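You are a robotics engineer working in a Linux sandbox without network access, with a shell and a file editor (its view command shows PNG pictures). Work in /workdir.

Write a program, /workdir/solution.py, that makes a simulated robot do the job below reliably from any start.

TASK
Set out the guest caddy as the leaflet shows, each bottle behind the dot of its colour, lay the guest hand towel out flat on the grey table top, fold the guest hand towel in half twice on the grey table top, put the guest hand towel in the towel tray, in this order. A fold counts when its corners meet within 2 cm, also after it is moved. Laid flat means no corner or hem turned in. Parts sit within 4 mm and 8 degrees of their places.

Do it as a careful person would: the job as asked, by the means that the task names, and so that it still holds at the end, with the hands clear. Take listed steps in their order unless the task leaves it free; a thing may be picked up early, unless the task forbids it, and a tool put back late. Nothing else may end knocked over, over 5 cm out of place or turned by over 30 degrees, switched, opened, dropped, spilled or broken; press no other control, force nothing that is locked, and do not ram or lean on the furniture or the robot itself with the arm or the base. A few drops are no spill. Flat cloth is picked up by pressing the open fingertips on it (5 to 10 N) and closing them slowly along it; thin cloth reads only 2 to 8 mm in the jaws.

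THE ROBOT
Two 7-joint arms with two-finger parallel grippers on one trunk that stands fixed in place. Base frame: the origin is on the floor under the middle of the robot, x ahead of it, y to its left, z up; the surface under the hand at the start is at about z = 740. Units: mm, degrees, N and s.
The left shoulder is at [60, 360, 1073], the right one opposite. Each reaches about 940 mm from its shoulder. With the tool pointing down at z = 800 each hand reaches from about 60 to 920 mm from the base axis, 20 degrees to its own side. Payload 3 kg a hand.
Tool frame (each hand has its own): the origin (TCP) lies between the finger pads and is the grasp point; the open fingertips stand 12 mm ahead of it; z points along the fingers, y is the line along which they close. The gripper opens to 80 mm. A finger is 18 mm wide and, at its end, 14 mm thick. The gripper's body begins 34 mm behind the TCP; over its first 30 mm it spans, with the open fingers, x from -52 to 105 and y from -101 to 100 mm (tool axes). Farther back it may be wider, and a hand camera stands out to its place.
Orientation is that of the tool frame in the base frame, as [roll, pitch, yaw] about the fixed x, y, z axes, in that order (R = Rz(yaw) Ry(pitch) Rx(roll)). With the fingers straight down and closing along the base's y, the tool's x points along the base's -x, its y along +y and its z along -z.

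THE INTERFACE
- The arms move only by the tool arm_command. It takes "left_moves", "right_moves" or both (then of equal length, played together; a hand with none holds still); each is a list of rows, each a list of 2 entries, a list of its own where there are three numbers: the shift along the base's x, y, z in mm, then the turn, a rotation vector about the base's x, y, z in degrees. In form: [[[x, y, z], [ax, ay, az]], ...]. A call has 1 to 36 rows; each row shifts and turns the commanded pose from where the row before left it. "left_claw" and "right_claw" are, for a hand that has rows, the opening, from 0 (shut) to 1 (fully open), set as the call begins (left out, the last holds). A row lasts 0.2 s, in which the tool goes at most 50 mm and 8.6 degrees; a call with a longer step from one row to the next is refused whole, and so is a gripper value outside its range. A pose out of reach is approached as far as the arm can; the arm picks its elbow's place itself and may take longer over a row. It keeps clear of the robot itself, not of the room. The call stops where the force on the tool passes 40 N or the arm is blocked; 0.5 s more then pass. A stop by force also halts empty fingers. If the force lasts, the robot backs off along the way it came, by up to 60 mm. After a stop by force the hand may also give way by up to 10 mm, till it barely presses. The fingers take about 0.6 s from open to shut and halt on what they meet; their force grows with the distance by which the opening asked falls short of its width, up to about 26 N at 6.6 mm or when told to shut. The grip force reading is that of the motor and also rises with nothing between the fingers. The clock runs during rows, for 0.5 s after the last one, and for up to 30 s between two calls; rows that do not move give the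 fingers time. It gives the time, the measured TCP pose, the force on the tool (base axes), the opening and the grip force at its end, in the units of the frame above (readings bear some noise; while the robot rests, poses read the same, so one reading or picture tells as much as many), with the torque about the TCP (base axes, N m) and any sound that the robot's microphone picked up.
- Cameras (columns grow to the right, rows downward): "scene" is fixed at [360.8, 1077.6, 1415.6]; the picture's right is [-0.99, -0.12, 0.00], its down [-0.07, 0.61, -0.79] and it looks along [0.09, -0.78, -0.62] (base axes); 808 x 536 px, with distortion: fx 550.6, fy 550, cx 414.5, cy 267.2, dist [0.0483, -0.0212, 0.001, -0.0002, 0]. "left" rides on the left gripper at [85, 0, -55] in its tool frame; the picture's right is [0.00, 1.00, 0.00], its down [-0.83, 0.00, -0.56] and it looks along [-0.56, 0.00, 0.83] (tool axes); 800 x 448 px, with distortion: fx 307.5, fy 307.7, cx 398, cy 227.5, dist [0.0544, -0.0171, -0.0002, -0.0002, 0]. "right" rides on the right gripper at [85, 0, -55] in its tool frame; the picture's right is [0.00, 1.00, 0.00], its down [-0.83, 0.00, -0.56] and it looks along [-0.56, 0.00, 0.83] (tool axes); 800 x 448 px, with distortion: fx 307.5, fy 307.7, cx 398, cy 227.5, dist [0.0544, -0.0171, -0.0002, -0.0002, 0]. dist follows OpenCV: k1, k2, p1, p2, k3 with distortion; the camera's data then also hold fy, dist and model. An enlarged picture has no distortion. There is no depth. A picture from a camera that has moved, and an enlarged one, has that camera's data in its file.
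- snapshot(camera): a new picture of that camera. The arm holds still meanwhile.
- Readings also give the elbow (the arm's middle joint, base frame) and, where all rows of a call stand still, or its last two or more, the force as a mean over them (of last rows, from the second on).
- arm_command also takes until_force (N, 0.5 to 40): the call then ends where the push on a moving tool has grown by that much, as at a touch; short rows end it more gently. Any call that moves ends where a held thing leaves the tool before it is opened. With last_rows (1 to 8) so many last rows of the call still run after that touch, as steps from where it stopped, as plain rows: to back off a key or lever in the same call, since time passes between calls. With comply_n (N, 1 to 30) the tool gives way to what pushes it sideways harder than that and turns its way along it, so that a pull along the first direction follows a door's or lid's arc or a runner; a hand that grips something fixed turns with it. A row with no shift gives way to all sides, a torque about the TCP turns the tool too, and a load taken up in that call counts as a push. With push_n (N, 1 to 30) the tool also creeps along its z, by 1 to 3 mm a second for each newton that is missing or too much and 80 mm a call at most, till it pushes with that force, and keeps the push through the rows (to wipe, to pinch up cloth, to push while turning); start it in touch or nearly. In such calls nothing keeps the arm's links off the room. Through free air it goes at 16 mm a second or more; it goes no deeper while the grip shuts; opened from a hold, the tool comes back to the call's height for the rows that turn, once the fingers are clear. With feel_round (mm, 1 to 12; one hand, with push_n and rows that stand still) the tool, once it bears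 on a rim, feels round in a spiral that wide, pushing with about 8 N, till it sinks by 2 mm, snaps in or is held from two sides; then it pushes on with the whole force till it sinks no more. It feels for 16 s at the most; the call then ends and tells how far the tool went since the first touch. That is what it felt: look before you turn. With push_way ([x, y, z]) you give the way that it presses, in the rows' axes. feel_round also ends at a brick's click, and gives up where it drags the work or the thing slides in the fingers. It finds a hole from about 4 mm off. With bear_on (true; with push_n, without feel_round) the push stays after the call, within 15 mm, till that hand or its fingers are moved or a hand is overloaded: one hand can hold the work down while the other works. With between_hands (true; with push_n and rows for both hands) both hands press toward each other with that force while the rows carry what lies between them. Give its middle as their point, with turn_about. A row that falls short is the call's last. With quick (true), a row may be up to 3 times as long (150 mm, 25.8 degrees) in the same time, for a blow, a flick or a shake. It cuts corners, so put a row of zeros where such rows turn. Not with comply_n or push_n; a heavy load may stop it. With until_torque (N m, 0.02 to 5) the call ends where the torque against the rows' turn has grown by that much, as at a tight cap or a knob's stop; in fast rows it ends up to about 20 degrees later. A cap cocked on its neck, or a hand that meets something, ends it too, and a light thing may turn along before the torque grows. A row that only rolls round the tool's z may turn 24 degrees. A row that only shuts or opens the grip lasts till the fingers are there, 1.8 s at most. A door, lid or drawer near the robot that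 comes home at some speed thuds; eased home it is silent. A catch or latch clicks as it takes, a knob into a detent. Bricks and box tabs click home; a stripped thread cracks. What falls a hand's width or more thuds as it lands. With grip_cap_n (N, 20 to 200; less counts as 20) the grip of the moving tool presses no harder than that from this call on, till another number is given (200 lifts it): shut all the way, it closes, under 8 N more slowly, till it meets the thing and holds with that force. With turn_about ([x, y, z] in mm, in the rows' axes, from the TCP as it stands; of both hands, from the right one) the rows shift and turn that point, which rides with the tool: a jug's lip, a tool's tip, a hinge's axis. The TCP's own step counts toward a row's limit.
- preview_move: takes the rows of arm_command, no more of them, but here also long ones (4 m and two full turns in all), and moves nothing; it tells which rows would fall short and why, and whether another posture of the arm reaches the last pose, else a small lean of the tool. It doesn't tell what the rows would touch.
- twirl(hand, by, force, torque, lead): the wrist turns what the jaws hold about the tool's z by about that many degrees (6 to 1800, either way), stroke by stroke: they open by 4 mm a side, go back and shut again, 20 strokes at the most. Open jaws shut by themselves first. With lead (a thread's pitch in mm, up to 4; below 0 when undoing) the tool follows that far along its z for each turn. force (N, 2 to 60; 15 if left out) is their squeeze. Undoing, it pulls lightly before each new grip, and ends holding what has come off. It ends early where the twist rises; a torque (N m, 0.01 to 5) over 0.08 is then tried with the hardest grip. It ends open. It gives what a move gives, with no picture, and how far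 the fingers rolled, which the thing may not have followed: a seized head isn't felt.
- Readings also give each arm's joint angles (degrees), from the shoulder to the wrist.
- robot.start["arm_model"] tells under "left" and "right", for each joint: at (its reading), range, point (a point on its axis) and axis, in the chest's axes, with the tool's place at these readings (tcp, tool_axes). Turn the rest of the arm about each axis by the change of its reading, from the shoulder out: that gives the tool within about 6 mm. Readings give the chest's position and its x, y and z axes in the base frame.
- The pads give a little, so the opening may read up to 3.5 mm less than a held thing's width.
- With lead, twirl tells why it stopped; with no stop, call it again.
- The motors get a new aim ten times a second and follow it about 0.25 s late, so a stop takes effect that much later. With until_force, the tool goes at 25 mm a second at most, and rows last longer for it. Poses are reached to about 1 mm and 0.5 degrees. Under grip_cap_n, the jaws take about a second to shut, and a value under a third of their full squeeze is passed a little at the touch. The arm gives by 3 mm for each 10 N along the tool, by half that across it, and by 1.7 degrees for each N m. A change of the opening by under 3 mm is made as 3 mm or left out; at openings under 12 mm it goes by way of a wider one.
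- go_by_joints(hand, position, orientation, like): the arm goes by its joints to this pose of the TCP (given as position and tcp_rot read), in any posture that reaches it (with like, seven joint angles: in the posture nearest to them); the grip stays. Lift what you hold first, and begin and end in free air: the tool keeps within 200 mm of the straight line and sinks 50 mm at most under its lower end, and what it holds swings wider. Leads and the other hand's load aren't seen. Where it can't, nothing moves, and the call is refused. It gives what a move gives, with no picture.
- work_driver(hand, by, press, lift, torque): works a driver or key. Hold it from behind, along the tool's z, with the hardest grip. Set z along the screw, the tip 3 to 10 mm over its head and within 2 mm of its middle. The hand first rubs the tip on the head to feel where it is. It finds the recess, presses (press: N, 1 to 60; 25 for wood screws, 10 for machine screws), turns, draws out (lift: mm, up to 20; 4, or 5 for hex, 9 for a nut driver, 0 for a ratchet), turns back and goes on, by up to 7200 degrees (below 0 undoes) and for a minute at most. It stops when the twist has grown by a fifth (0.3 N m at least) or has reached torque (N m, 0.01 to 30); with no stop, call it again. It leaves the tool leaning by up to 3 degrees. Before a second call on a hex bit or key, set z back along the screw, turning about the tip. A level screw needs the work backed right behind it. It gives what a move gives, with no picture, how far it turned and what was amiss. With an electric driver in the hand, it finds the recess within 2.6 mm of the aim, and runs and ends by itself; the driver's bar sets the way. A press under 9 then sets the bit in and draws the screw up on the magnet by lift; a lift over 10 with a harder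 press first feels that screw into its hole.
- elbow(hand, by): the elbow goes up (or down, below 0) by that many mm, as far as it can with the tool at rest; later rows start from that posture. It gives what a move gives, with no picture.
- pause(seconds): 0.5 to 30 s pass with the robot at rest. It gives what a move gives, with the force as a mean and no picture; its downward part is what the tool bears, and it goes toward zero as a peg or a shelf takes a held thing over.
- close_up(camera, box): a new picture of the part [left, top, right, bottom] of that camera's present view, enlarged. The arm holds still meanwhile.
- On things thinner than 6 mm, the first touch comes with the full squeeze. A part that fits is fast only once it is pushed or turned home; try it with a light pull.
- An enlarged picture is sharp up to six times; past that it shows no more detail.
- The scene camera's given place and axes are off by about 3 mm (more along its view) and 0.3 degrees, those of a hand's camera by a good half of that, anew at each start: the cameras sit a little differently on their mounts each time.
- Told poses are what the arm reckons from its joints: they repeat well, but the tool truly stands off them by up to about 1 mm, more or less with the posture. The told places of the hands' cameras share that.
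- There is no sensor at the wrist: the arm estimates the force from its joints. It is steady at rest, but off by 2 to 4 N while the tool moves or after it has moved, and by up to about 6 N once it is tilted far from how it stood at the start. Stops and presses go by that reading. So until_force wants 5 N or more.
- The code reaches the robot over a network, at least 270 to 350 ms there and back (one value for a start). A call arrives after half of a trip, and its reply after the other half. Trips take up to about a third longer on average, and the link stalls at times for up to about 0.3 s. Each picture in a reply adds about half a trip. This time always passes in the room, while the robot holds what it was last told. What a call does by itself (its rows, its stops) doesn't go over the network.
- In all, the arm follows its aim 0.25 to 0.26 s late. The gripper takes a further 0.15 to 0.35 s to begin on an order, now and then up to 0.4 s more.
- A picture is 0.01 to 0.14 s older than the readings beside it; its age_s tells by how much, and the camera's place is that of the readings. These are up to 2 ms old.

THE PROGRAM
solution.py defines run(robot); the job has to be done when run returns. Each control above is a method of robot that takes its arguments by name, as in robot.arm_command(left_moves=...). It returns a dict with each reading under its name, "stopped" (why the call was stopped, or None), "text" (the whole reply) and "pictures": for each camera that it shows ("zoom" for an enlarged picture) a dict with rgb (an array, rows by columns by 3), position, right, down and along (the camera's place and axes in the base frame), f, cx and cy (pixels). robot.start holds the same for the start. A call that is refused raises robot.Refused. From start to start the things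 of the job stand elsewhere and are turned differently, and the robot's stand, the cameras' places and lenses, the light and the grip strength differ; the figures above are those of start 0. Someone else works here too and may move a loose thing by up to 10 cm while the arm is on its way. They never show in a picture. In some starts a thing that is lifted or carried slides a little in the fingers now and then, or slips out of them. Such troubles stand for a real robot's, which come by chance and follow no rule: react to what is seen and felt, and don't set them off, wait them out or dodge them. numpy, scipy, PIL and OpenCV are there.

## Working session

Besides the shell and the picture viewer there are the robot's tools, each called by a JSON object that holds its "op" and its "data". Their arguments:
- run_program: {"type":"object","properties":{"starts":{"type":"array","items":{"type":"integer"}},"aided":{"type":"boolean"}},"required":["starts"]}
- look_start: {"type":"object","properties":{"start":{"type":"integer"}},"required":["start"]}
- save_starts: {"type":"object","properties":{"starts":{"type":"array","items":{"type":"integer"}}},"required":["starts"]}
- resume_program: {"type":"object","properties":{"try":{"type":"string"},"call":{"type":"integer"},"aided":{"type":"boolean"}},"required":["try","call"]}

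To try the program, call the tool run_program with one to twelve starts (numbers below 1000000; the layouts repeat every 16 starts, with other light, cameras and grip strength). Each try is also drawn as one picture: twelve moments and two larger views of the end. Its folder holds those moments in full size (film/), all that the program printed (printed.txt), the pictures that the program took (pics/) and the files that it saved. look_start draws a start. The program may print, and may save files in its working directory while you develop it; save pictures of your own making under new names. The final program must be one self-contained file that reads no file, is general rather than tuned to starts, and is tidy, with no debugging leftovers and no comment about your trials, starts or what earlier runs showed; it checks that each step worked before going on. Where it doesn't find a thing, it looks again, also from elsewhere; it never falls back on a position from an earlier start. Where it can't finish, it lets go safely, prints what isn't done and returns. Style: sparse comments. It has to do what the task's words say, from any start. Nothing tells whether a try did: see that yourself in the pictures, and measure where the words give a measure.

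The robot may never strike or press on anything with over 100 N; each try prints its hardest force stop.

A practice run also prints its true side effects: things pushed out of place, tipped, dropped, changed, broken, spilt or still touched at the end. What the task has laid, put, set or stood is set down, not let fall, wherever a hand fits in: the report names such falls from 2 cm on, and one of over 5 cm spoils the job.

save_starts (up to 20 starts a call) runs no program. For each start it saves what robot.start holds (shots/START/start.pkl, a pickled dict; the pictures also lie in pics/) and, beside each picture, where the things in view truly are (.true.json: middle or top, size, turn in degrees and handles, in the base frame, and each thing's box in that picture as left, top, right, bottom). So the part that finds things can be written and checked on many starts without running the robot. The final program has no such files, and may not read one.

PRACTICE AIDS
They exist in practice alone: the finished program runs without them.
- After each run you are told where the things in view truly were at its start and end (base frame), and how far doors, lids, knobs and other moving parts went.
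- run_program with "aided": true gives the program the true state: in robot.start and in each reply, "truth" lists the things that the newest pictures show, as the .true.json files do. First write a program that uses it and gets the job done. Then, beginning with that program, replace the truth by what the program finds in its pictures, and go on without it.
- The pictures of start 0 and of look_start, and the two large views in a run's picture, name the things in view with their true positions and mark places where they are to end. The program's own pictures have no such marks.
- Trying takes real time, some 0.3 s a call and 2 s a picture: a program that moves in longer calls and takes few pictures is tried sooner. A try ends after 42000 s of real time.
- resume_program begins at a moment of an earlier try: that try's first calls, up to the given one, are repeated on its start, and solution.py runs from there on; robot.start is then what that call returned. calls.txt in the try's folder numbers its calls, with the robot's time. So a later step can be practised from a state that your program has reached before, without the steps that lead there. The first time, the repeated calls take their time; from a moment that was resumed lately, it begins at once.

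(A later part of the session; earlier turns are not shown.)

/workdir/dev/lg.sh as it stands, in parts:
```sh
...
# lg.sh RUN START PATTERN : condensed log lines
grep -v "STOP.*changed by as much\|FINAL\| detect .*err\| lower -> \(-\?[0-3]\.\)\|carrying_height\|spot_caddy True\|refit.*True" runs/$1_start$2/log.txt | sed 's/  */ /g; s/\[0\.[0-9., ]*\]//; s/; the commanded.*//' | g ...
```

```bash
cd /workdir; cat src/a_base.py; cat dev/w0.py dev/dbg.py
```

```text
"""Sets out the guest caddy, then lays out, folds and puts away the guest hand towel.

A pose is [x, y, z, yaw, lean x, lean y]: the tool points down, is turned by yaw (at 0 its camera
is on the robot's side), and its fingers then lean toward (lean x, lean y) by that many degrees.
"""
import copy
import itertools
import math
from collections import namedtuple

import cv2
import numpy as np
from scipy.spatial import cKDTree
from scipy.spatial.transform import Rotation

TABLE = 740.0
HANDS = ("left", "right")
SIDE = {"left": 1, "right": -1}
OTHER = {"left": "right", "right": "left"}
SHOULDER = {"left": np.array([60.0, 360, 1073]), "right": np.array([60.0, -360, 1073])}
CAMERA_AT = np.array([85.0, 0, -55])
FINGERTIP = 12.0
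DOWNWARD = np.diag([-1.0, 1, -1])
STILL = [[0, 0, 0], [0, 0, 0]]
norm = np.linalg.norm


class GiveUp(Exception):
    """A step can't be finished."""


# ---------------------------------------------------------------- geometry

def vec(*parts):
    return np.hstack(parts).astype(float)


def unit(v):
    return v / np.maximum(norm(v, axis=-1, keepdims=True), 1e-9)


def heading(v):
    return math.degrees(math.atan2(v[1], v[0]))


def way(angle):
    angle = np.radians(angle)
    return np.stack([np.cos(angle), np.sin(angle)], -1)


def left_of(v):
    return np.stack([-v[..., 1], v[..., 0]], -1)


def wrap(angle, middle=0.0, span=360.0):
    return (angle - middle + span / 2) % span - span / 2 + middle


def turn(x=0.0, y=0.0, z=0.0):
    return cv2.Rodrigues(np.radians(vec(x, y, z)))[0]


def rigid(rotation, origin):
    frame = np.eye(4)
    frame[:3, :3], frame[:3, 3] = rotation, origin
    return frame


def upright(xy, z=TABLE, yaw=0.0):
    return rigid(turn(z=yaw), vec(xy[:2], z))


def stands(frame):
    return frame[2, 2] > 0.7


def carry(frame, points):
    return np.asarray(points) @ frame[:3, :3].T + frame[:3, 3]


def at_height(xy, z):
    xy = np.asarray(xy, float)
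    return np.concatenate([xy, np.full(xy.shape[:-1] + (1,), float(z))], -1)


def axes(pose):
    return turn(pose[5], -pose[4]) @ turn(z=pose[3]) @ DOWNWARD


def frame_of(pose):
    return rigid(axes(pose), pose[:3])


def azimuth(hand, xy):
    return heading(xy[:2] - SHOULDER[hand][:2])


def easy_yaw(hand, xy, yaw, span=360.0):
    """The equivalent yaw nearest to the middle of the last joint's range."""
    return wrap(yaw, azimuth(hand, xy) - 45 * SIDE[hand], span)


def pose_of(hand, frame):
    z = frame[:3, 2]
    lean = unit(z[:2]) * math.degrees(math.atan2(norm(z[:2]), -z[2]))
    yaw = heading((turn(lean[1], -lean[0]).T @ frame[:3, :3] @ DOWNWARD)[:, 0])
    return vec(frame[:3, 3], easy_yaw(hand, frame[:3, 3], yaw), lean)


def moved(pose, xy=(0, 0), z=0.0):
    return pose + vec(xy, z, 0, 0, 0)


def tips_at(xy, z, yaw=0.0, lean=(0, 0)):
    pose = vec(xy, z, yaw, lean)
    pose[:3] -= FINGERTIP * axes(pose)[:, 2]
    return pose


def stretch(hand, pose):
    """Distance from the shoulder to the wrist."""
    z = axes(pose)[:, 2]
    d = SHOULDER[hand] - (pose[:3] - 207 * z)
    along = d @ z
    return math.hypot(along, math.sqrt(max(d @ d - along ** 2, 0)) - 88)


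def strain(hand, pose):
    """0 for an easy pose, more toward the arm's limits, infinite beyond them."""
    length = stretch(hand, pose)
    twist = abs(pose[3] - azimuth(hand, pose) + 45 * SIDE[hand])
    if not 222 < length < 686 or twist > 155:
        return math.inf
    return 0.5 * max(0, 270 - length, length - 640) + 0.3 * max(0, twist - 110)


# ---------------------------------------------------------------- obstacles

class Block:
    """An upright prism on the table: a rectangle, grown by a radius."""

    def __init__(self, middle, top, half=(0, 0), yaw=0.0, radius=0.0):
        self.middle, self.top, self.half, self.radius = vec(middle[:2]), top, vec(half), radius
        self.axes = turn(z=yaw)[:2, :2]

    def beside(self, xy):
        q = np.abs((xy - self.middle) @ self.axes) - self.half
        return norm(np.maximum(q, 0), axis=-1) + np.minimum(q.max(-1), 0) - self.radius

    def distance(self, points, far=40.0):
        points = points[points[:, 2] < self.top + far]
        if not len(points):
            return far
        side, above = self.beside(points[:, :2]), points[:, 2] - self.top
        outside = np.hypot(np.maximum(side, 0), np.maximum(above, 0))
        return (outside + np.minimum(np.maximum(side, above), 0)).min()


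class Heap(Block):
    """Discs round these spots."""

    def __init__(self, spots, top, radius):
        super().__init__((0, 0), top, radius=radius)
        self.spots = cKDTree(spots)

    def beside(self, xy):
        return self.spots.query(xy)[0] - self.radius


def lattice(*spans, step=14.0):
    lines = [np.linspace(a, b, math.ceil(abs(b - a) / step) + 1) for a, b in spans]
    return np.stack(np.meshgrid(*lines, indexing="ij"), -1).reshape(-1, len(spans))


PALM = np.vstack([
    lattice((-20, 20), (-101, 101), (-34, -34)),
    lattice((-24, 24), (-101, 101), (-60, -60), step=24),
    lattice((-32, 32), (-101, 101), (-95, -95), step=32),
    lattice((-52, -28), (-35, 35), (-85, -45), step=24),
    lattice((45, 106), (-21, 21), (-80, -40), step=21),
    *[at_height(r * way(np.arange(0, 360, 30)), z) for r, z in ((50, -105), (55, -150), (62, -200), (62, -250))],
])


def fingers(gap):
    one = np.vstack([lattice((-9, 9), (gap / 2, gap / 2 + thick), (z, z), step=9)
                     for z, thick in ((12, 14), (-5, 15), (-18, 21), (-30, 26))])
    return np.vstack([one, one * (1, -1, 1)])


def crowding(pose, gap, blocks, gripped=(), room=12.0):
    """0 where the hand has room, more as it nears things, infinite where it would touch."""
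    frame = frame_of(pose)
    palm, tips = carry(frame, PALM), carry(frame, fingers(gap))
    if palm[:, 2].min() < TABLE + 4 or tips[:, 2].min() < TABLE + 0.5:
        return math.inf
    whole = np.vstack([palm, tips])
    gaps = np.array([b.distance(whole) for b in blocks] + [b.distance(palm) + 6 for b in gripped] + [room])
    return math.inf if gaps.min() < 0.5 else float(np.sum(np.maximum(room - gaps, 0) ** 2) * 40 / room ** 2)


# ---------------------------------------------------------------- arms

class Arms:
    def __init__(self, robot):
        self.robot, self.now = robot, robot.start

    def frame(self, hand):
        rotation = Rotation.from_euler("xyz", self.now[hand + "_tcp_rot"], degrees=True)
        return rigid(rotation.as_matrix(), self.now[hand + "_position"])

    def pose(self, hand):
        return pose_of(hand, self.frame(hand))

    def gap(self, hand):
        return self.now[hand + "_finger_gap"]

    def rows(self, paths, step, swing):
        """Rows that take each hand through its list of poses, all hands in time."""
        paths = {hand: [self.pose(hand), *path] for hand, path in paths.items()}
        rows = {hand: [] for hand in paths}
        for legs in zip(*[zip(path, path[1:]) for path in paths.values()]):
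            count = max(math.ceil(max(norm((b - a)[:3]) / step, (abs(b[3] - a[3]) + norm((b - a)[4:])) / swing, 1))
                        for a, b in legs)
            for hand, (a, b) in zip(paths, legs):
                poses = np.linspace(a, b, count + 1)
                for p, q in zip(poses, poses[1:]):
                    spin = Rotation.from_matrix(axes(q) @ axes(p).T).as_rotvec(degrees=True)
                    rows[hand].append([(q - p)[:3].tolist(), spin.tolist()])
        return rows

    def command(self, rows, gap=None, **options):
        for hand, moves in rows.items():
            options[hand + "_moves"] = moves
            if gap is not None:
                options[hand + "_claw"] = min(gap, 80) / 80
        self.now = self.robot.arm_command(**options)
        return not self.now["stopped"]

    def hold(self, hands, rows=1, gap=None, **options):
        return self.command({hand: [STILL] * rows for hand in hands}, gap, **options)

    def follow(self, paths, step=48.0, gap=None, **options):
        """True if the hands went all the way."""
        rows = self.rows(paths, step, 8.4)
        for i in range(0, max(map(len, rows.values())), 36):
            if not self.command({hand: moves[i:i + 36] for hand, moves in rows.items()}, gap, **options):
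                return False
        if self.lag(paths) > 2.5 and not options:
            self.hold(paths)
        return self.lag(paths) < 8

    def lag(self, paths):
        return max(norm((self.pose(hand) - path[-1])[:3]) for hand, path in paths.items())

    def move(self, hand, *poses, **options):
        return self.follow({hand: poses}, **options)

    def settle(self, hand, pose):
        for _ in range(3):
            error = self.pose(hand) - pose
            if norm(error[:3]) < 0.4 and norm(error[3:]) < 0.4:
                break
            self.move(hand, pose, pose)

    def route(self, hand, start, goal, height):
        """Up, round the shoulder at no less than that height, and down."""
        first, last = start.copy(), goal.copy()
        first[2], last[2] = max(start[2], height), max(goal[2], height)
        shoulder = SHOULDER[hand][:2]
        path = []
        for share in np.linspace(0, 1, math.ceil(norm((last - first)[:2]) / 140) + 1)[1:]:
            pose = first + share * (last - first)
            radius = np.interp(share, (0, 1), [norm(p[:2] - shoulder) for p in (first, last)])
            angle = np.interp(share, (0, 1), [azimuth(hand, p) for p in (first, last)])
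            pose[:2] = shoulder + radius * way(angle)
            path.append(pose)
        return [first] * bool(first[2] > start[2] + 1) + path + [goal] * bool(last[2] > goal[2] or not path)

    def travel(self, hand, goal, height=890.0, **options):
        if self.move(hand, *self.route(hand, self.pose(hand), goal, height), **options):
            return True
        return not self.now["stopped"] and min(self.pose(hand)[2], goal[2]) >= height and self.by_joints(hand, goal)

    def by_joints(self, hand, goal, **options):
        turns = Rotation.from_matrix(axes(goal)).as_euler("xyz", degrees=True)
        try:
            self.now = self.robot.go_by_joints(hand=hand, position=goal[:3].tolist(), orientation=turns.tolist(), **options)
        except self.robot.Refused:
            return False
        return self.lag({hand: [goal]}) < 8

    def routes(self, goals, height):
        paths = {hand: self.route(hand, self.pose(hand), goal, height) for hand, goal in goals.items()}
        return {hand: path + path[-1:] * (max(map(len, paths.values())) - len(path)) for hand, path in paths.items()}

    def can_follow(self, paths):
        rows = self.rows(paths, 400, 60)
        try:
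            reply = self.robot.preview_move(**{hand + "_moves": moves for hand, moves in rows.items()})
        except self.robot.Refused:
            return False
        return "every row is in reach" in reply["text"]


import random
rnd=random.SystemRandom()
def tw():
    t=SPY.truth.get('guest hand towel'); return np.array(t['own_corners'],float) if t else np.zeros((4,3))
def twlog(tag):
    t=SPY.truth.get('guest hand towel')
    log(SPY.n,SPY.t,tag,*((np.int32(t['own_corners']).tolist(),t['lies_open'],t['top_z']) if t else ()))
def jaw(A,h): return [np.int32(carry(np.linalg.inv(A.frame(h)),x).round()).tolist() for x in tw() if norm(x-A.frame(h)[:3,3])<55 and x[2]>765]
def who(c,C):
    d=norm(C[:,:2]-c.at,axis=1); return int(d.argmin()) if d.min()<14 else '-'
def heights(A,h,inw):
    F=A.frame(h); g=A.gap(h); t=carry(F,[(0,g/2+3,12),(0,-g/2-3,12)]); t=t[np.argsort(-t[:,:2]@inw)]; return (t[:,2]-740).round(1).tolist()
def I(x): return np.int32(np.round(x)).tolist()
NOTE={}
def trace_towel():
    trace(Towel,'choose_site',lambda s:f'{s.near} {s.far} {s.sideways} edge {s.bench.edge:.0f}')
    trace(Towel,'pinch',lambda s,p,g:f'L{g.layers}/{g.taken} d{g.depth} gap{[NOTE.pop("gap"+h,None) for h in p]} {[NOTE.pop(h,None) for h in p]} pitch{[I(p[h][4:]@way(p[h][3])) for h in p]} at{[I(p[h][:2]) for h in p]}',False)
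    trace(Towel,'pleat',lambda s,p:f'{[s.arms.gap(h) for h in p]} {[I(s.arms.pose(h)) for h in p]}',False)
    for n in ('put_down','drag','shake_out','scatter','open_packet','transfer','draw_aside'): trace(Towel,n,args=False)
    trace(Towel,'draw_taut')
    fq=Towel.squeeze
    def squeeze(s,inward,pinch):
        for h in inward: NOTE[h]=heights(s.arms,h,inward[h]),I(s.arms.now[h+'_contact_force'][2])
        fq(s,inward,pinch)
        for h in inward: NOTE['gap'+h]=s.arms.gap(h)
    Towel.squeeze=squeeze
    f=Towel.sight
    def sight(s,c,o,l,w):
        r=f(s,c,o,l,w); C=tw()
        if w==25 or not r: log(SPY.n,' sight',w,r and [I(r[h]-c[h]) for h in r],'jaw',[jaw(s.arms,h) for h in HANDS],[s.arms.gap(h) for h in HANDS])
        return r
    Towel.sight=sight
    g=Towel.spread
    def spread(s,o):
        log('   hems',' '.join(f'{who(a,tw())}{who(b,tw())}:{d:.1f}' for d,a,b in o.hems()[:4])); return g(s,o)
    Towel.spread=spread
    fg=Towel.gauge
    def gauge(s,hand,target,normals,layers):
        r=fg(s,hand,target,normals,layers); C=tw(); C=C[norm(C[:,:2]-target,axis=1)<70]; C=C[np.argsort(C[:,2])]
        log(SPY.n,' gauge',hand[0],layers,r and (I(r[0]),I(r[1])),'truth low..top',[I(normals@(c[:2]-target))+[int(c[2]-740)] for c in C]); return r
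    Towel.gauge=gauge
def sides(o,a=0):
    q=o.quad(a); return q is not None and I(norm(q-np.roll(q,1,0),axis=1))
def loose(b):
    b.rest=[Block(t['centre'],t['foot_top_z'][1],vec(t['size'][:2])/2,t['yaw']) for n,t in SPY.truth.items() if n in NAMES.values() and 'brush' not in n or n=='toothbrush rest']
def flat(T,rounds=6):
    for k in range(rounds+1):
        o=T.look(); twlog(f'look a{o.area:.2f} {sides(o)}')
        if o.is_rectangle(*SHAPES[0]): return o
        if k<rounds: T.spread(o)
def spreadof(C): return I(max(norm(a-b) for a in C for b in C))
def trayerr(b):
    t=SPY.truth.get('towel tray')
    return t and b.tray is not None and (I(b.tray[:2,3]-t['centre'][:2]),I(wrap(heading(b.tray[:,0])-t['yaw']-90,0,180)))
import time
np.set_printoptions(suppress=True,precision=1,linewidth=200)
def log(*a):
    with open('log.txt','a') as f: f.write(' '.join(map(str,a))+'\n')
class Spy:
    def __init__(s,r): s._r=r; s.start=r.start; s.Refused=r.Refused; s.truth={}; s.n=0; s.t=0; s.note(r.start)
    def note(s,r):
        for t in r.get('truth') or []:
            if 'centre' in t or t['name']=='grey table top': s.truth[t['name']]=t
        s.seen=[t['name'] for t in r.get('truth') or []]
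    def __getattr__(s,n):
        f=getattr(s._r,n)
        def g(**k):
            try: r=f(**k)
            except s.Refused as e:
                log('  REFUSED',n,e); raise
            s.n+=1; s.t=r.get('t',s.t)
            if 'pictures' in r and r['pictures']:
                s.note(r)
                if r.get('truth'):
                    import json; json.dump(r['truth'],open(f'truth_{s.n:03d}.json','w'))
            if n=='preview_move':
                if 'every row is' not in r['text']: log('  PREVIEW',s.n,r['text'][:260])
            elif r.get('stopped'): log('  STOP',s.n,s.t,r['stopped'][:160])
            for a in r:
                if 'out of reach' in a: log('  SHORT',s.n,s.t,a,r[a])
            return r
        return g

def guarded(f):
    def run(robot):
        global SPY
        SPY=Spy(robot)
        try: f(SPY)
        except Exception:
            import traceback; log('CRASH',traceback.format_exc()[-900:])
    return run
```

```bash
cd /workdir; for s in 96 102 103 104 109 110; do echo "== $s"; grep -n -i -B3 -A1 "force on\|passed\|force" runs/029_start$s/log.txt | cut -c1-260 | head -40; done
```

```text
== 96
1-7 14.0 choose_site -> None  [362.6 286.2] [602.6 246.2] 1 edge 287 cpu2
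2-11 32.7 look a0.29 [186, 179, 194, 233] [[486, 194, 743], [562, 260, 743], [552, 345, 743], [307, 329, 744]] 0.29 809.0
3-   hems 23:5.1 3-:6.7 23:7.0 3-:7.0
4:  STOP 15 42.7 stopped in row 21 (left hand): the force on the tool changed by as much as was asked; the commanded pose now lies on the row's line, as far along as the tool go
5-17 48.9 pleat -> True  [7.1] [[481, 321, 761, 0, 0, -1]] 
6-21 57.2 drag -> True   
7:  STOP 25 67.2 stopped in row 21 (left hand): the force on the tool passed its limit at 77 N (the readings are from after the stop); the commanded pose is now the measured one
8-30 79.3 pleat -> False  [49.6] [[367, 321, 851, 0, -13, 0]] 
9-30 79.3 drag -> True   
10-32 81.8 look a0.35 [190, 160, 274, 237] [[505, 135, 743], [609, 134, 743], [661, 229, 743], [399, 334, 751]] 0.35 803.0
11-   hems 23:4.6 3-:6.5 -3:6.6 23:6.9
12:  STOP 36 92.5 stopped in row 21 (left hand): the force on the tool changed by as much as was asked; the commanded pose now lies on the row's line, as far along as the tool go
13-38 98.9 pleat -> True  [5.8] [[597, 227, 760, 0, 0, 0]] 
14-42 106.7 drag -> True   
15:  STOP 46 117.7 stopped in row 21 (left hand): the force on the tool changed by as much as was asked; the commanded pose now lies on the row's line, as far along as the tool go
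16-51 130.2 pleat -> False  [50.0] [[454, 300, 851, 0, 0, 0]] 
--
18-53 132.7 look a0.35 [204, 154, 278, 235] [[484, 102, 743], [573, 49, 743], [666, 112, 743], [491, 335, 750]] 0.36 802.0
19-   hems 23:4.5 3-:5.6 -3:6.0 --:6.6
20-62 154.2 pinch -> True  L1/1 d34 gap[4.8, 4.8] [([5.0, 2.9], 2), ([4.1, 1.7], 3)] pitch[12, 0] at[[644, 127], [498, 319]] 
21:  STOP 64 162.0 stopped in row 13 (right hand): the force on the tool changed by as much as was asked; the commanded pose now lies on the row's line, as far along as the tool g
22-64 162.0 draw_taut 111.13 -> 128.82   
23-76 195.6 look a0.90 [384, 299, 373, 297] [[770, 410, 743], [743, 115, 743], [392, 141, 769], [409, 425, 772]] 0.91 772.0
24-   hems 10:3.8 -0:6.1 0-:6.2 -1:6.3
25:  STOP 80 207.7 stopped in row 22 (left hand): the force on the tool changed by as much as was asked; the commanded pose now lies on the row's line, as far along as the tool go
26-82 214.1 pleat -> True  [4.8] [[694, 162, 756, 0, 0, 0]] 
27-86 223.0 drag -> True   
28:  STOP 90 233.9 stopped in row 21 (left hand): the force on the tool changed by as much as was asked; the commanded pose now lies on the row's line, as far along as the tool go
29:  STOP 92 239.0 stopped in row 1 (left hand): the force on the tool passed its limit at 40 N (the readings are from after the stop); the commanded pose is now the measured one
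30-94 243.3 pleat -> False  [50.0] [[724, 365, 852, 0, 0, 0]] 
--
32-98 247.9 look a0.89 [382, 303, 374, 285] [[782, 248, 743], [646, -1, 743], [338, 157, 768], [463, 416, 772]] 0.9 772.0
33-   hems 10:4.0 0-:5.8 10:6.0 -1:6.3
34-107 270.9 pinch -> True  L1/1 d34 gap[4.8, 4.8] [([4.4, 2.4], 3), ([4.3, 2.0], 5)] pitch[6, 0] at[[643, 23], [759, 241]] 
35:  STOP 109 278.3 stopped in row 10 (right hand): the force on the tool changed by as much as was asked; the commanded pose now lies on the row's line, as far along as the tool g
36-109 278.3 draw_taut 115.07 -> 128.08   
--
44-143 358.6 look a0.52 [202, 308, 215, 307] [[592, 424, 749], [616, 139, 749], [614, 115, 744], [615, 407, 746]] 0.52 763.0
45-   hems --:3.6 --:5.8 --:5.9 23:6.3
46-152 381.5 pinch -> True  L2/1 d48 gap[5.1, 3.1] [([8.6, 8.4], 3), ([7.5, 7.5], 1)] pitch[12, 0] at[[595, 143], [593, 397]] 
== 102
2-9 25.2 look a0.30 [183, 181, 198, 233] [[569, -44, 743], [658, 7, 743], [660, 98, 743], [413, 118, 752]] 0.3 809.0
3-   hems 23:5.0 3-:5.9 --:6.7 3-:6.8
4-18 46.6 pinch -> True  L1/1 d34 gap[4.6, 4.4] [([4.4, 2.1], 3), ([7.6, 5.4], 4)] pitch[0, 24] at[[635, 99], [430, 113]] 
5:  STOP 20 55.0 stopped in row 12 (left hand): the force on the tool changed by as much as was asked; the commanded pose now lies on the row's line, as far along as the tool go
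6-20 55.0 draw_taut 110.00 -> 125.97   
--
14-56 131.1 look a0.51 [196, 309, 207, 305] [[624, 181, 743], [615, -111, 743], [617, -92, 750], [617, 192, 751]] 0.52 765.0
15-   hems --:3.8 --:5.8 13:5.9 --:6.3
16-65 151.7 pinch -> True  L2/1 d48 gap[4.8, 10.6] [([7.1, 6.7], 2), ([7.9, 7.5], 8)] pitch[0, 6] at[[602, -85], [601, 169]] 
17:  STOP 67 158.4 stopped in row 13 (left hand): the force on the tool changed by as much as was asked; the commanded pose now lies on the row's line, as far along as the tool go
18-67 158.4 draw_taut 118.34 -> 134.87   
19-77 190.2 look a0.60 False [[455, 186, 744], [723, 93, 743], [395, -112, 744], [418, 182, 753]] 0.6 776.0
20-   hems 32:3.1 3-:5.8 -2:6.0 13:6.0
21-86 210.5 pinch -> True  L1/1 d34 gap[3.5, 3.2] [([6.8, 4.1], 11), ([4.2, 1.6], 3)] pitch[0, 0] at[[427, 161], [406, -94]] 
22:  STOP 88 216.2 stopped in row 7 (left hand): the force on the tool changed by as much as was asked; the commanded pose now lies on the row's line, as far along as the tool got
23-88 216.2 draw_taut 120.05 -> 127.18   
--
31-122 288.8 look a0.51 [206, 307, 208, 305] [[613, 194, 743], [619, -98, 743], [628, -85, 754], [602, 205, 755]] 0.51 766.0
32-   hems --:3.9 23:5.3 --:5.9 --:6.3
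33-131 308.9 pinch -> True  L2/1 d48 gap[5.8, 4.6] [([7.5, 6.9], 1), ([7.5, 7.3], 8)] pitch[6, 0] at[[612, -73], [592, 179]] 
34:  STOP 133 315.7 stopped in row 10 (left hand): the force on the tool changed by as much as was asked; the commanded pose now lies on the row's line, as far along as the tool go
35-133 315.7 draw_taut 117.50 -> 129.22   
36-143 342.9 look a0.92 [350, 296, 408, 298] [[788, 169, 743], [779, -126, 743], [370, -98, 743], [439, 184, 751]] 0.92 763.0
37-   hems 32:2.7 10:3.8 21:4.8 32:5.4
38-152 362.6 pinch -> True  L1/1 d34 gap[4.8, 4.6] [([4.1, 1.7], 4), ([4.8, 2.5], 5)] pitch[0, 6] at[[764, -110], [773, 149]] 
39:  STOP 154 368.7 stopped in row 9 (right hand): the force on the tool changed by as much as was asked; the commanded pose now lies on the row's line, as far along as the tool go
40-154 368.7 draw_taut 120.85 -> 131.01   
--
48-188 445.0 look a0.50 [191, 312, 211, 304] [[615, 200, 751], [611, -89, 749], [617, -106, 743], [617, 190, 743]] 0.5 765.0
49-   hems --:3.4 20:4.3 --:5.9 2-:6.0
50-197 464.6 pinch -> True  L2/1 d48 gap[4.8, 6.2] [([9.2, 8.6], 6), ([7.6, 7.0], 6)] pitch[0, 0] at[[598, -80], [599, 176]] 
51:  STOP 199 471.4 stopped in row 10 (left hand): the force on the tool changed by as much as was asked; the commanded pose now lies on the row's line, as far along as the tool go
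52-199 471.4 draw_taut 119.83 -> 131.76   
--
72-288 670.5 pinch -> False  L1/1 d42 gap[4.1, 0.0] [([7.6, 4.8], 12), ([8.1, 5.3], 18)] pitch[0, 0] at[[535, -102], [564, 162]] 
73-291 679.2 look a0.46 [173, 299, 199, 300] [[516, 189, 757], [439, -94, 755], [518, -117, 751], [564, 168, 751]] 0.47 764.0
74-   hems 23:4.4 --:4.5 --:6.0 2-:6.0
75:  STOP 296 698.1 stopped in row 21 (left hand): the force on the tool changed by as much as was asked; the commanded pose now lies on the row's line, as far along as the tool go
76-298 704.2 pleat -> True  [11.3] [[481, -60, 765, 0, 0, 0]] 
77-301 711.6 drag -> True   
== 103
2-11 31.4 look a0.31 [190, 187, 199, 240] [[583, 101, 743], [658, 165, 743], [643, 267, 743], [400, 240, 750]] 0.31 807.0
3-   hems 23:4.8 3-:6.8 23:6.8 3-:6.9
4-21 57.3 pinch -> True  L1/1 d34 gap[4.7, 4.3] [([6.3, 3.9], 7), ([4.5, 2.2], 3)] pitch[18, 6] at[[621, 261], [416, 240]] 
5:  STOP 23 65.1 stopped in row 10 (left hand): the force on the tool changed by as much as was asked; the commanded pose now lies on the row's line, as far along as the tool go
6-23 65.1 draw_taut 110.00 -> 122.00   
--
14-57 139.6 look a0.51 [202, 303, 212, 304] [[564, -15, 743], [554, 280, 743], [555, 284, 750], [556, -2, 760]] 0.51 765.0
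15-   hems 02:3.6 --:3.7 --:5.8 32:6.0
16-66 160.7 pinch -> True  L2/1 d48 gap[10.1, 3.2] [([7.6, 7.2], 4), ([8.0, 7.7], 4)] pitch[0, 6] at[[542, 13], [537, 261]] 
17:  STOP 68 166.7 stopped in row 10 (right hand): the force on the tool changed by as much as was asked; the commanded pose now lies on the row's line, as far along as the tool g
18-68 166.7 draw_taut 115.52 -> 126.99   
19-76 192.9 look a0.87 [366, 296, 364, 296] [[719, -50, 743], [745, 246, 743], [431, 258, 749], [397, -24, 759]] 0.87 759.0
20-   hems 01:3.5 --:4.4 -0:5.8 0-:5.9
21:  STOP 80 205.9 stopped in row 21 (left hand): the force on the tool changed by as much as was asked; the commanded pose now lies on the row's line, as far along as the tool go
22-82 211.4 pleat -> True  [4.3] [[668, -2, 757, -135, 0, 0]] 
23-86 218.9 drag -> True   
24:  STOP 90 231.1 stopped in row 21 (left hand): the force on the tool changed by as much as was asked; the commanded pose now lies on the row's line, as far along as the tool go
25-92 236.5 pleat -> True  [4.7] [[700, 207, 756, 0, 0, 0]] 
--
27-98 246.7 look a0.80 [307, 301, 362, 288] [[739, -8, 743], [692, 274, 743], [443, 253, 749], [411, -32, 760]] 0.8 763.0
28-   hems --:4.0 1-:4.3 01:4.3 --:6.1
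29-107 266.6 pinch -> True  L1/1 d34 gap[5.0, 5.4] [([6.2, 3.8], 10), ([5.8, 3.3], 10)] pitch[0, 0] at[[403, 243], [387, -16]] 
30:  STOP 110 273.6 stopped in row 8 (left hand): the force on the tool changed by as much as was asked; the commanded pose now lies on the row's line, as far along as the tool got
31-110 273.6 draw_taut 121.62 -> 130.80   
32-121 303.0 look a0.86 [363, 302, 349, 297] [[717, -31, 743], [718, 265, 743], [394, 273, 748], [421, -21, 754]] 0.85 761.0
33-   hems --:3.2 01:3.5 --:5.7 -0:5.8
34-130 323.0 pinch -> True  L1/1 d34 gap[5.8, 7.9] [([6.4, 3.8], 12), ([6.6, 4.2], 7)] pitch[-6, 6] at[[370, 251], [380, -10]] 
35:  STOP 132 329.1 stopped in row 9 (right hand): the force on the tool changed by as much as was asked; the commanded pose now lies on the row's line, as far along as the tool go
36-132 329.1 draw_taut 122.00 -> 134.13   
37-140 355.4 look a0.84 [358, 300, 341, 297] [[699, -51, 743], [726, 244, 743], [414, 267, 746], [412, -28, 757]] 0.84 761.0
38-   hems --:3.4 01:3.6 -0:5.6 --:5.9
39-149 376.6 pinch -> True  L1/1 d34 gap[5.4, 5.8] [([5.6, 3.2], 12), ([6.0, 3.4], 10)] pitch[0, 0] at[[380, 251], [373, -9]] 
40:  STOP 151 382.9 stopped in row 8 (left hand): the force on the tool changed by as much as was asked; the commanded pose now lies on the row's line, as far along as the tool got
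41-151 382.9 draw_taut 122.00 -> 131.26   
42-159 408.6 look a0.82 [338, 301, 332, 299] [[700, -37, 743], [699, 260, 743], [419, 265, 748], [432, -23, 758]] 0.83 759.0
43-   hems --:3.3 01:3.3 -0:4.7 --:5.7
44-168 429.5 pinch -> True  L1/1 d34 gap[5.4, 5.4] [([5.8, 3.2], 11), ([6.2, 3.8], 11)] pitch[0, 0] at[[373, 247], [379, -16]] 
45:  STOP 170 436.1 stopped in row 9 (left hand): the force on the tool changed by as much as was asked; the commanded pose now lies on the row's line, as far along as the tool got
46-170 436.1 draw_taut 122.00 -> 133.62   
--
== 104
1-FULL
2:  STOP 29 56.0 stopped in row 9 (right hand): the force on the tool changed by as much as was asked; the commanded pose now lies on the row's line, as far along as the tool go
3-33 61.6 put_in green bottle -> True [0.65, 0.69, 0.76, 0.71, 0.72]  cpu3
4-61 104.7 put_in yellow bottle -> True [0.74, 0.66, 0.56, 0.73, 0.52]  
5-89 150.7 put_in pink bottle -> True [0.72, 0.62, 0.52, 0.57, 0.44]  cpu3
6:  STOP 111 189.5 stopped in row 9 (right hand): the force on the tool changed by as much as was asked; the commanded pose now lies on the row's line, as far along as the tool go
7-115 194.0 put_in beaker -> True [0.7, 0.65, 0.4, 0.4, 0.17]  cpu5
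8:  STOP 144 254.9 stopped in row 9 (right hand): the force on the tool changed by as much as was asked; the commanded pose now lies on the row's line, as far along as the tool go
9-150 263.1 put_in toothbrush -> True [0.73, 0.85, 0.0, 0.0, 0.67]  
10:  STOP 173 303.0 stopped in row 2 (right hand): the force on the tool changed by as much as was asked; the commanded pose now lies on the row's line, as far along as the tool go
11-177 307.9 put_in soap dish -> True [0.62, 0.63, 0.58, 0.68, 0.64]  
12:  STOP 198 341.1 stopped in row 5 (right hand): the force on the tool changed by as much as was asked; the commanded pose now lies on the row's line, as far along as the tool go
13-202 345.6 put_in soap -> True [0.83, 0.83, 0.52, 0.81, 0.43]  
--
15-202 345.6 choose_site -> None  [348.9 -33.2] [548.9   6.8] 1 edge 337 cpu4
16-206 362.0 look a0.30 [182, 184, 210, 235] [[567, 83, 743], [632, 150, 743], [606, 247, 773], [369, 194, 744]] 0.28 815.0
17-   hems -3:4.6 -3:6.4 23:7.2 3-:7.4
18:  STOP 210 375.0 stopped in row 22 (left hand): the force on the tool changed by as much as was asked; the commanded pose now lies on the row's line, as far along as the tool go
19-212 380.5 pleat -> True  [6.5] [[546, 205, 759, -135, 0, 0]] 
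20-215 393.4 drag -> True   
21:  STOP 219 406.7 stopped in row 22 (left hand): the force on the tool changed by as much as was asked; the commanded pose now lies on the row's line, as far along as the tool go
22:  STOP 221 409.8 stopped in row 1 (left hand): the force on the tool passed its limit at 40 N (the readings are from after the stop); the commanded pose is now the measured one
23-223 413.5 pleat -> False  [49.7] [[429, 192, 852, 0, 0, 0]] 
--
25-225 416.1 look a0.33 [183, 219, 179, 246] [[561, -72, 743], [646, -46, 743], [635, 35, 752], [391, 93, 750]] 0.31 812.0
26-   hems 23:5.6 3-:6.2 3-:6.8 --:6.8
27-234 437.3 pinch -> True  L1/1 d34 gap[3.1, 5.2] [([4.1, 2.0], 4), ([7.3, 5.0], 4)] pitch[0, 24] at[[608, 51], [407, 88]] 
28:  STOP 236 444.7 stopped in row 7 (left hand): the force on the tool changed by as much as was asked; the commanded pose now lies on the row's line, as far along as the tool got
29-236 444.7 draw_taut 110.00 -> 115.77   
30-246 473.0 look a0.92 [379, 299, 385, 299] [[736, 133, 744], [749, -165, 743], [392, -180, 763], [394, 103, 767]] 0.93 767.0
31-   hems 10:2.9 1-:5.5 -1:5.6 --:5.7
32:  STOP 251 491.9 stopped in row 21 (left hand): the force on the tool changed by as much as was asked; the commanded pose now lies on the row's line, as far along as the tool go
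33-253 497.1 pleat -> True  [3.6] [[687, -114, 758, -45, 17, -17]] 
34-257 504.9 drag -> True   
35:  STOP 261 516.2 stopped in row 22 (left hand): the force on the tool changed by as much as was asked; the commanded pose now lies on the row's line, as far along as the tool go
36-263 521.5 pleat -> True  [4.7] [[689, 87, 756, 0, 0, 0]] 
--
38-270 538.2 look a0.78 [312, 302, 365, 291] [[648, 211, 743], [739, -64, 743], [420, -182, 767], [392, 99, 769]] 0.79 770.0
39-   hems 10:3.3 0-:5.7 -1:5.9 10:5.9
40-279 558.4 pinch -> True  L1/1 d34 gap[4.4, 6.0] [([4.9, 2.6], 2), ([5.8, 3.4], 12)] pitch[6, 0] at[[635, 190], [381, 95]] 
== 109
1-FULL
2:  STOP 31 57.1 stopped in row 10 (right hand): the force on the tool changed by as much as was asked; the commanded pose now lies on the row's line, as far along as the tool g
3-35 61.9 put_in green bottle -> True [0.73, 0.71, 0.56, 0.69, 0.63]  
4:  STOP 59 121.8 stopped in row 9 (right hand): the force on the tool changed by as much as was asked; the commanded pose now lies on the row's line, as far along as the tool go
5-63 127.5 put_in yellow bottle -> True [0.66, 0.67, 0.66, 0.72, 0.59]  cpu2
6:  STOP 89 192.6 stopped in row 9 (right hand): the force on the tool changed by as much as was asked; the commanded pose now lies on the row's line, as far along as the tool go
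7-93 198.2 put_in pink bottle -> True [0.68, 0.68, 0.76, 0.67, 0.68]  cpu2
8:  STOP 113 254.6 stopped in row 9 (right hand): the force on the tool changed by as much as was asked; the commanded pose now lies on the row's line, as far along as the tool go
9-117 259.1 put_in beaker -> True [0.74, 0.58, 0.54, 0.58, 0.54]  
--
11-  PREVIEW 123 left hand would fall short: row 8, 9, 10, 11, 12 (row 8: the arm would meet the other arm; short by 35.0 mm and 6.0 degrees; another posture of the arm reaches the last pose)
12-  PREVIEW 124 left hand would fall short: row 8, 10, 11 (row 8: the arm would meet the other arm; short by 12.0 mm and 2.0 degrees; another posture of the arm reaches the last pose)
13-136 305.0 put_in toothbrush -> True [0.71]  cpu6
14:  STOP 168 403.8 stopped in row 9 (right hand): the force on the tool changed by as much as was asked; the commanded pose now lies on the row's line, as far along as the tool go
15-174 411.9 put_in toothbrush -> True [0.71, 0.78, 0.23, 0.15, 0.7]  
16-  SHORT 187 435.6 right hand out of reach, approached as far as the arm can row 3 (row 3: the arm would meet the robot's body; short by 17.0 mm and 1.0 degrees)
17:  STOP 199 457.7 stopped in row 2 (right hand): the force on the tool changed by as much as was asked; the commanded pose now lies on the row's line, as far along as the tool go
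18-203 462.6 put_in soap dish -> True [0.65, 0.62, 0.55, 0.65, 0.62]  
19:  STOP 226 502.4 stopped in row 5 (right hand): the force on the tool passed its limit at 40 N (the readings are from after the stop); the commanded pose is now the measured one
20:  STOP 227 503.8 stopped in row 1 (right hand): the force on the tool passed its limit at 40 N (the readings are from after the stop); the commanded pose is now the measured one
21-230 506.9 put_in soap -> True [0.84, 0.71, 0.58, 0.66, 0.57]  
--
23-230 506.9 choose_site -> None  [219.5  16.9] [459.5  56.9] -1 edge 185 cpu5
24-233 523.8 look a0.31 [186, 197, 187, 229] [[420, 74, 743], [514, 119, 743], [526, 203, 743], [281, 246, 749]] 0.31 806.0
25-   hems 23:5.2 -2:6.5 23:6.6 --:7.0
26:  STOP 237 535.3 stopped in row 22 (left hand): the force on the tool changed by as much as was asked; the commanded pose now lies on the row's line, as far along as the tool go
27-239 541.6 pleat -> True  [21.1] [[470, 108, 759, 0, 0, 0]] 
28-244 559.2 shake_out -> None   
29-247 570.7 look a0.31 [243, 197, 231, 155] [[377, 54, 745], [277, -114, 743], [397, 9, 743], [361, 139, 751]] 0.3 802.0
30-   hems 3-:6.6 -3:7.8 --:7.8 3-:8.1
31:  STOP 251 583.0 stopped in row 5 (right hand): the force on the tool changed by as much as was asked; the commanded pose now lies on the row's line, as far along as the tool go
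32-254 588.8 pinch -> False  L1/1 d34 gap[None, None] [None, None] pitch[18, 0] at[[362, 123], [232, -39]] 
33-258 600.8 look a0.31 [243, 195, 230, 157] [[378, 56, 746], [281, -118, 743], [396, 8, 743], [361, 140, 751]] 0.31 791.0
34-   hems 3-:7.0 --:7.5 --:7.9 -3:8.1
35:  STOP 262 614.1 stopped in row 5 (right hand): the force on the tool changed by as much as was asked; the commanded pose now lies on the row's line, as far along as the tool go
36-265 620.3 pinch -> False  L1/1 d38 gap[None, None] [None, None] pitch[18, 0] at[[365, 124], [236, -41]] 
37-269 631.8 look a0.32 [243, 197, 228, 157] [[379, 57, 746], [283, -118, 743], [395, 7, 743], [362, 142, 751]] 0.31 791.0
38-   hems 3-:6.9 --:7.9 -3:7.9 --:8.7
39:  STOP 273 645.1 stopped in row 5 (right hand): the force on the tool changed by as much as was asked; the commanded pose now lies on the row's line, as far along as the tool go
40-276 650.8 pinch -> False  L1/1 d42 gap[None, None] [None, None] pitch[12, 12] at[[366, 123], [239, -42]] 
== 110
1-7 10.8 choose_site -> None  [368.9 218.8] [568.9 218.8] 1 edge 237 cpu4
2-11 29.8 look a0.29 [185, 180, 194, 228] [[448, 145, 743], [541, 188, 743], [555, 268, 743], [309, 320, 748]] 0.3 806.0
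3-   hems 23:4.4 3-:6.2 23:6.6 3-:6.8
4:  STOP 15 40.0 stopped in row 22 (left hand): the force on the tool changed by as much as was asked; the commanded pose now lies on the row's line, as far along as the tool go
5-17 45.9 pleat -> True  [5.5] [[495, 267, 757, 0, 0, 0]] 
6-21 55.1 drag -> True   
7:  STOP 26 73.9 stopped in row 22 (right hand): the force on the tool changed by as much as was asked; the commanded pose now lies on the row's line, as far along as the tool g
8-31 86.2 pleat -> False  [49.9] [[364, 297, 850, 180, 4, 0]] 
--
10-34 98.4 look a0.33 False [[446, 142, 743], [549, 156, 743], [645, 175, 743], [423, 355, 753]] 0.33 802.0
11-   hems 3-:5.2 23:5.8 3-:6.7 --:6.9
12-44 123.6 pinch -> True  L1/1 d34 gap[3.2, 4.1] [([4.8, 2.3], 4), ([6.7, 4.1], 5)] pitch[6, 12] at[[423, 335], [387, 135]] 
13:  STOP 46 128.7 stopped in row 4 (left hand): the force on the tool changed by as much as was asked; the commanded pose now lies on the row's line, as far along as the tool got
14-46 128.7 draw_taut 110.00 -> 110.00   
15-55 155.8 look a0.66 [263, 251, 295, 306] [[515, 168, 743], [647, 45, 746], [619, 377, 743], [362, 325, 743]] 0.66 775.0
16-   hems -2:3.7 23:4.5 -2:5.7 2-:6.1
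17-65 183.0 pinch -> True  L1/1 d34 gap[4.6, 4.1] [([3.7, 1.5], 7), ([6.7, 4.6], 4)] pitch[0, 18] at[[603, 357], [381, 314]] 
18:  STOP 67 191.4 stopped in row 13 (left hand): the force on the tool changed by as much as was asked; the commanded pose now lies on the row's line, as far along as the tool go
19-67 191.4 draw_taut 110.00 -> 127.01   
--
69-223 532.3 look a0.26 [212, 156, 215, 150] [[558, 334, 767], [570, 343, 743], [572, 349, 748], [578, 349, 754]] 0.27 771.0
70-223 532.3 choose_site -> None  [344.9 218.8] [584.9 218.8] 1 edge 237 cpu2
71-   hems --:7.2 3-:7.3 3-:7.5 --:7.7
72:  STOP 227 545.1 stopped in row 20 (left hand): the force on the tool changed by as much as was asked; the commanded pose now lies on the row's line, as far along as the tool go
73-229 551.0 pleat -> True  [14.5] [[535, 300, 767, 0, 0, 0]] 
74-235 571.6 shake_out -> None   
75-237 575.1 look a0.30 [230, 153, 175, 212] [[435, 116, 777], [614, 129, 744], [466, 113, 769], [459, 106, 770]] 0.3 805.0
76-   hems 1-:6.5 1-:6.8 -1:7.0 --:9.0
77:  STOP 241 587.3 stopped in row 5 (left hand): the force on the tool changed by as much as was asked; the commanded pose now lies on the row's line, as far along as the tool got
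78:  STOP 243 592.6 stopped in row 3 (left hand): the force on the tool passed its limit at 40 N (the readings are from after the stop); the commanded pose is now the measured one
79-246 597.5 pinch -> True  L1/1 d34 gap[4.6, 7.2] [([6.7, 4.5], 2), ([11.9, 8.2], 35)] pitch[18, 0] at[[597, 141], [444, 289]] 
80:  STOP 248 604.4 stopped in row 10 (left hand): the force on the tool changed by as much as was asked; the commanded pose now lies on the row's line, as far along as the tool go
81-248 604.4 draw_taut 110.00 -> 120.90   
82-258 634.3 look a0.35 False [[509, 177, 746], [398, 106, 753], [521, 291, 743], [554, 362, 748]] 0.35 783.0
83-   hems 0-:4.7 --:5.9 --:7.0 -3:7.3
84-267 656.9 pinch -> True  L1/1 d34 gap[3.5, 7.0] [([5.5, 3.3], 2), ([6.3, 3.9], 12)] pitch[12, 0] at[[494, 190], [493, 401]] 
85:  STOP 269 662.1 stopped in row 4 (left hand): the force on the tool changed by as much as was asked; the commanded pose now lies on the row's line, as far along as the tool got
86-269 662.1 draw_taut 110.00 -> 110.00   
87-281 695.6 look a0.65 [306, 258, 297, 274] [[332, 93, 746], [630, 90, 743], [643, 273, 743], [484, 368, 766]] 0.65 771.0
88-   hems 01:3.3 1-:4.9 --:5.5 -1:5.8
```

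```bash
cd /workdir; for s in 96 97 98 99 100 101 102 103 104 106 109 110; do echo "== $s"; grep -B2 -A1 "passed its limit" runs/029_start$s/log.txt | sed 's/stopped in row//; s/the force on the tool//; s/(the readings.*//; s/; the comm.*//' | cut -c1-150; done | grep -v hems | head -90; sed -n 345,375p src/g_towel.py
```

```text
== 96
17 48.9 pleat -> True  [7.1] [[481, 321, 761, 0, 0, -1]] 
21 57.2 drag -> True   
  STOP 25 67.2  21 (left hand):  passed its limit at 77 N 
30 79.3 pleat -> False  [49.6] [[367, 321, 851, 0, -13, 0]] 
--
86 223.0 drag -> True   
  STOP 90 233.9  21 (left hand):  changed by as much as was asked
  STOP 92 239.0  1 (left hand):  passed its limit at 40 N 
94 243.3 pleat -> False  [50.0] [[724, 365, 852, 0, 0, 0]] 
--
  STOP 241 616.2  24 (left hand):  changed by as much as was asked
241 616.2 draw_taut 122.00 -> 161.14   
  STOP 244 626.5  23 (right hand):  passed its limit at 304 N 
246 631.2 put_down -> False   
== 97
== 98
== 99
== 100
== 101
== 102
298 704.2 pleat -> True  [11.3] [[481, -60, 765, 0, 0, 0]] 
301 711.6 drag -> True   
  STOP 305 722.5  22 (left hand):  passed its limit at 40 N 
  STOP 307 725.4  1 (left hand):  passed its limit at 40 N 
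309 729.3 pleat -> False  [63.0] [[507, 132, 853, 0, 0, 0]] 
== 103
230 605.7 pleat -> True  [5.4] [[598, 264, 756, -90, 0, 0]] 
234 614.7 drag -> True   
  STOP 238 625.9  22 (left hand):  passed its limit at 40 N 
243 637.3 pleat -> False  [50.4] [[390, 247, 849, 0, -4, 1]] 
== 104
215 393.4 drag -> True   
  STOP 219 406.7  22 (left hand):  changed by as much as was asked
  STOP 221 409.8  1 (left hand):  passed its limit at 40 N 
223 413.5 pleat -> False  [49.7] [[429, 192, 852, 0, 0, 0]] 
== 106
== 109
  STOP 199 457.7  2 (right hand):  changed by as much as was asked
203 462.6 put_in soap dish -> True [0.65, 0.62, 0.55, 0.65, 0.62]  
  STOP 226 502.4  5 (right hand):  passed its limit at 40 N 
  STOP 227 503.8  1 (right hand):  passed its limit at 40 N 
230 506.9 put_in soap -> True [0.84, 0.71, 0.58, 0.66, 0.57]  
--
303 733.6 drag -> True   
  STOP 307 748.2  21 (left hand):  changed by as much as was asked
  STOP 309 753.2  1 (left hand):  passed its limit at 40 N 
311 757.6 pleat -> False  [50.5] [[272, -70, 852, -180, 0, 0]] 
== 110
  STOP 241 587.3  5 (left hand):  changed by as much as was asked
  STOP 243 592.6  3 (left hand):  passed its limit at 40 N 
246 597.5 pinch -> True  L1/1 d34 gap[4.6, 7.2] [([6.7, 4.5], 2), ([11.9, 8.2], 35)] pitch[18, 0] at[[597, 141], [444, 289]] 
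        hands = [hand for hand in HANDS if self.holds([hand])]
        if hands and self.arms.pose(hands[0])[2] > TABLE + 70:
            hand = hands[0]
            self.bench.park(OTHER[hand])
            self.carry(*[step for step in self.diagonal(hand)[4:] if step[hand][2] < self.arms.pose(hand)[2] + 30])
        self.where = self.near + (180, 0)
        return self.release(hands[:1] or HANDS)

    def draw_taut(self, half):
        """Parts the hands till the hem between them pulls; gives half their distance."""
        self.arms.follow(together(abreast(HANDS, 190, self.near + (150, 0), 280)), 2, until_force=6)
        return max(half, np.subtract(*[tips_of(self.arms.pose(hand)) for hand in HANDS])[1] / 2 - 2)

    def ways_down(self, half):
        """A long hem is laid along one side of the site."""
        if half > 155:
            for side in (1, -1) if self.near[1] > -60 else (-1, 1):
                yield trailing(HANDS, half - 4, self.near + (LENGTH / 2, side * WIDTH / 2), vec(0, -side), WIDTH)
        yield trailing(HANDS, min(half, 150), self.near, AHEAD, LENGTH)

    def lay(self, poses):
        """Lifts the pinched towel till it hangs, and trails it down onto the site."""
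        lifted = eased(raised(poses, 50))
        half = np.clip(norm(np.subtract(*map(tips_of, poses.values()))) / 2 - 8, 110, 122)
        if not self.carry(lifted, *swing(lifted, abreast(HANDS, half, self.near + (150, 0), 280)), step=35):
            return self.put_down()
        for steps in self.ways_down(self.draw_taut(half)):
            up = swing(self.held(HANDS), steps[0])
            if self.arms.can_follow(together(*up, *steps[5:])):
                break
        if not (self.carry(*up, step=35) and self.carry(*steps[1:])):
```

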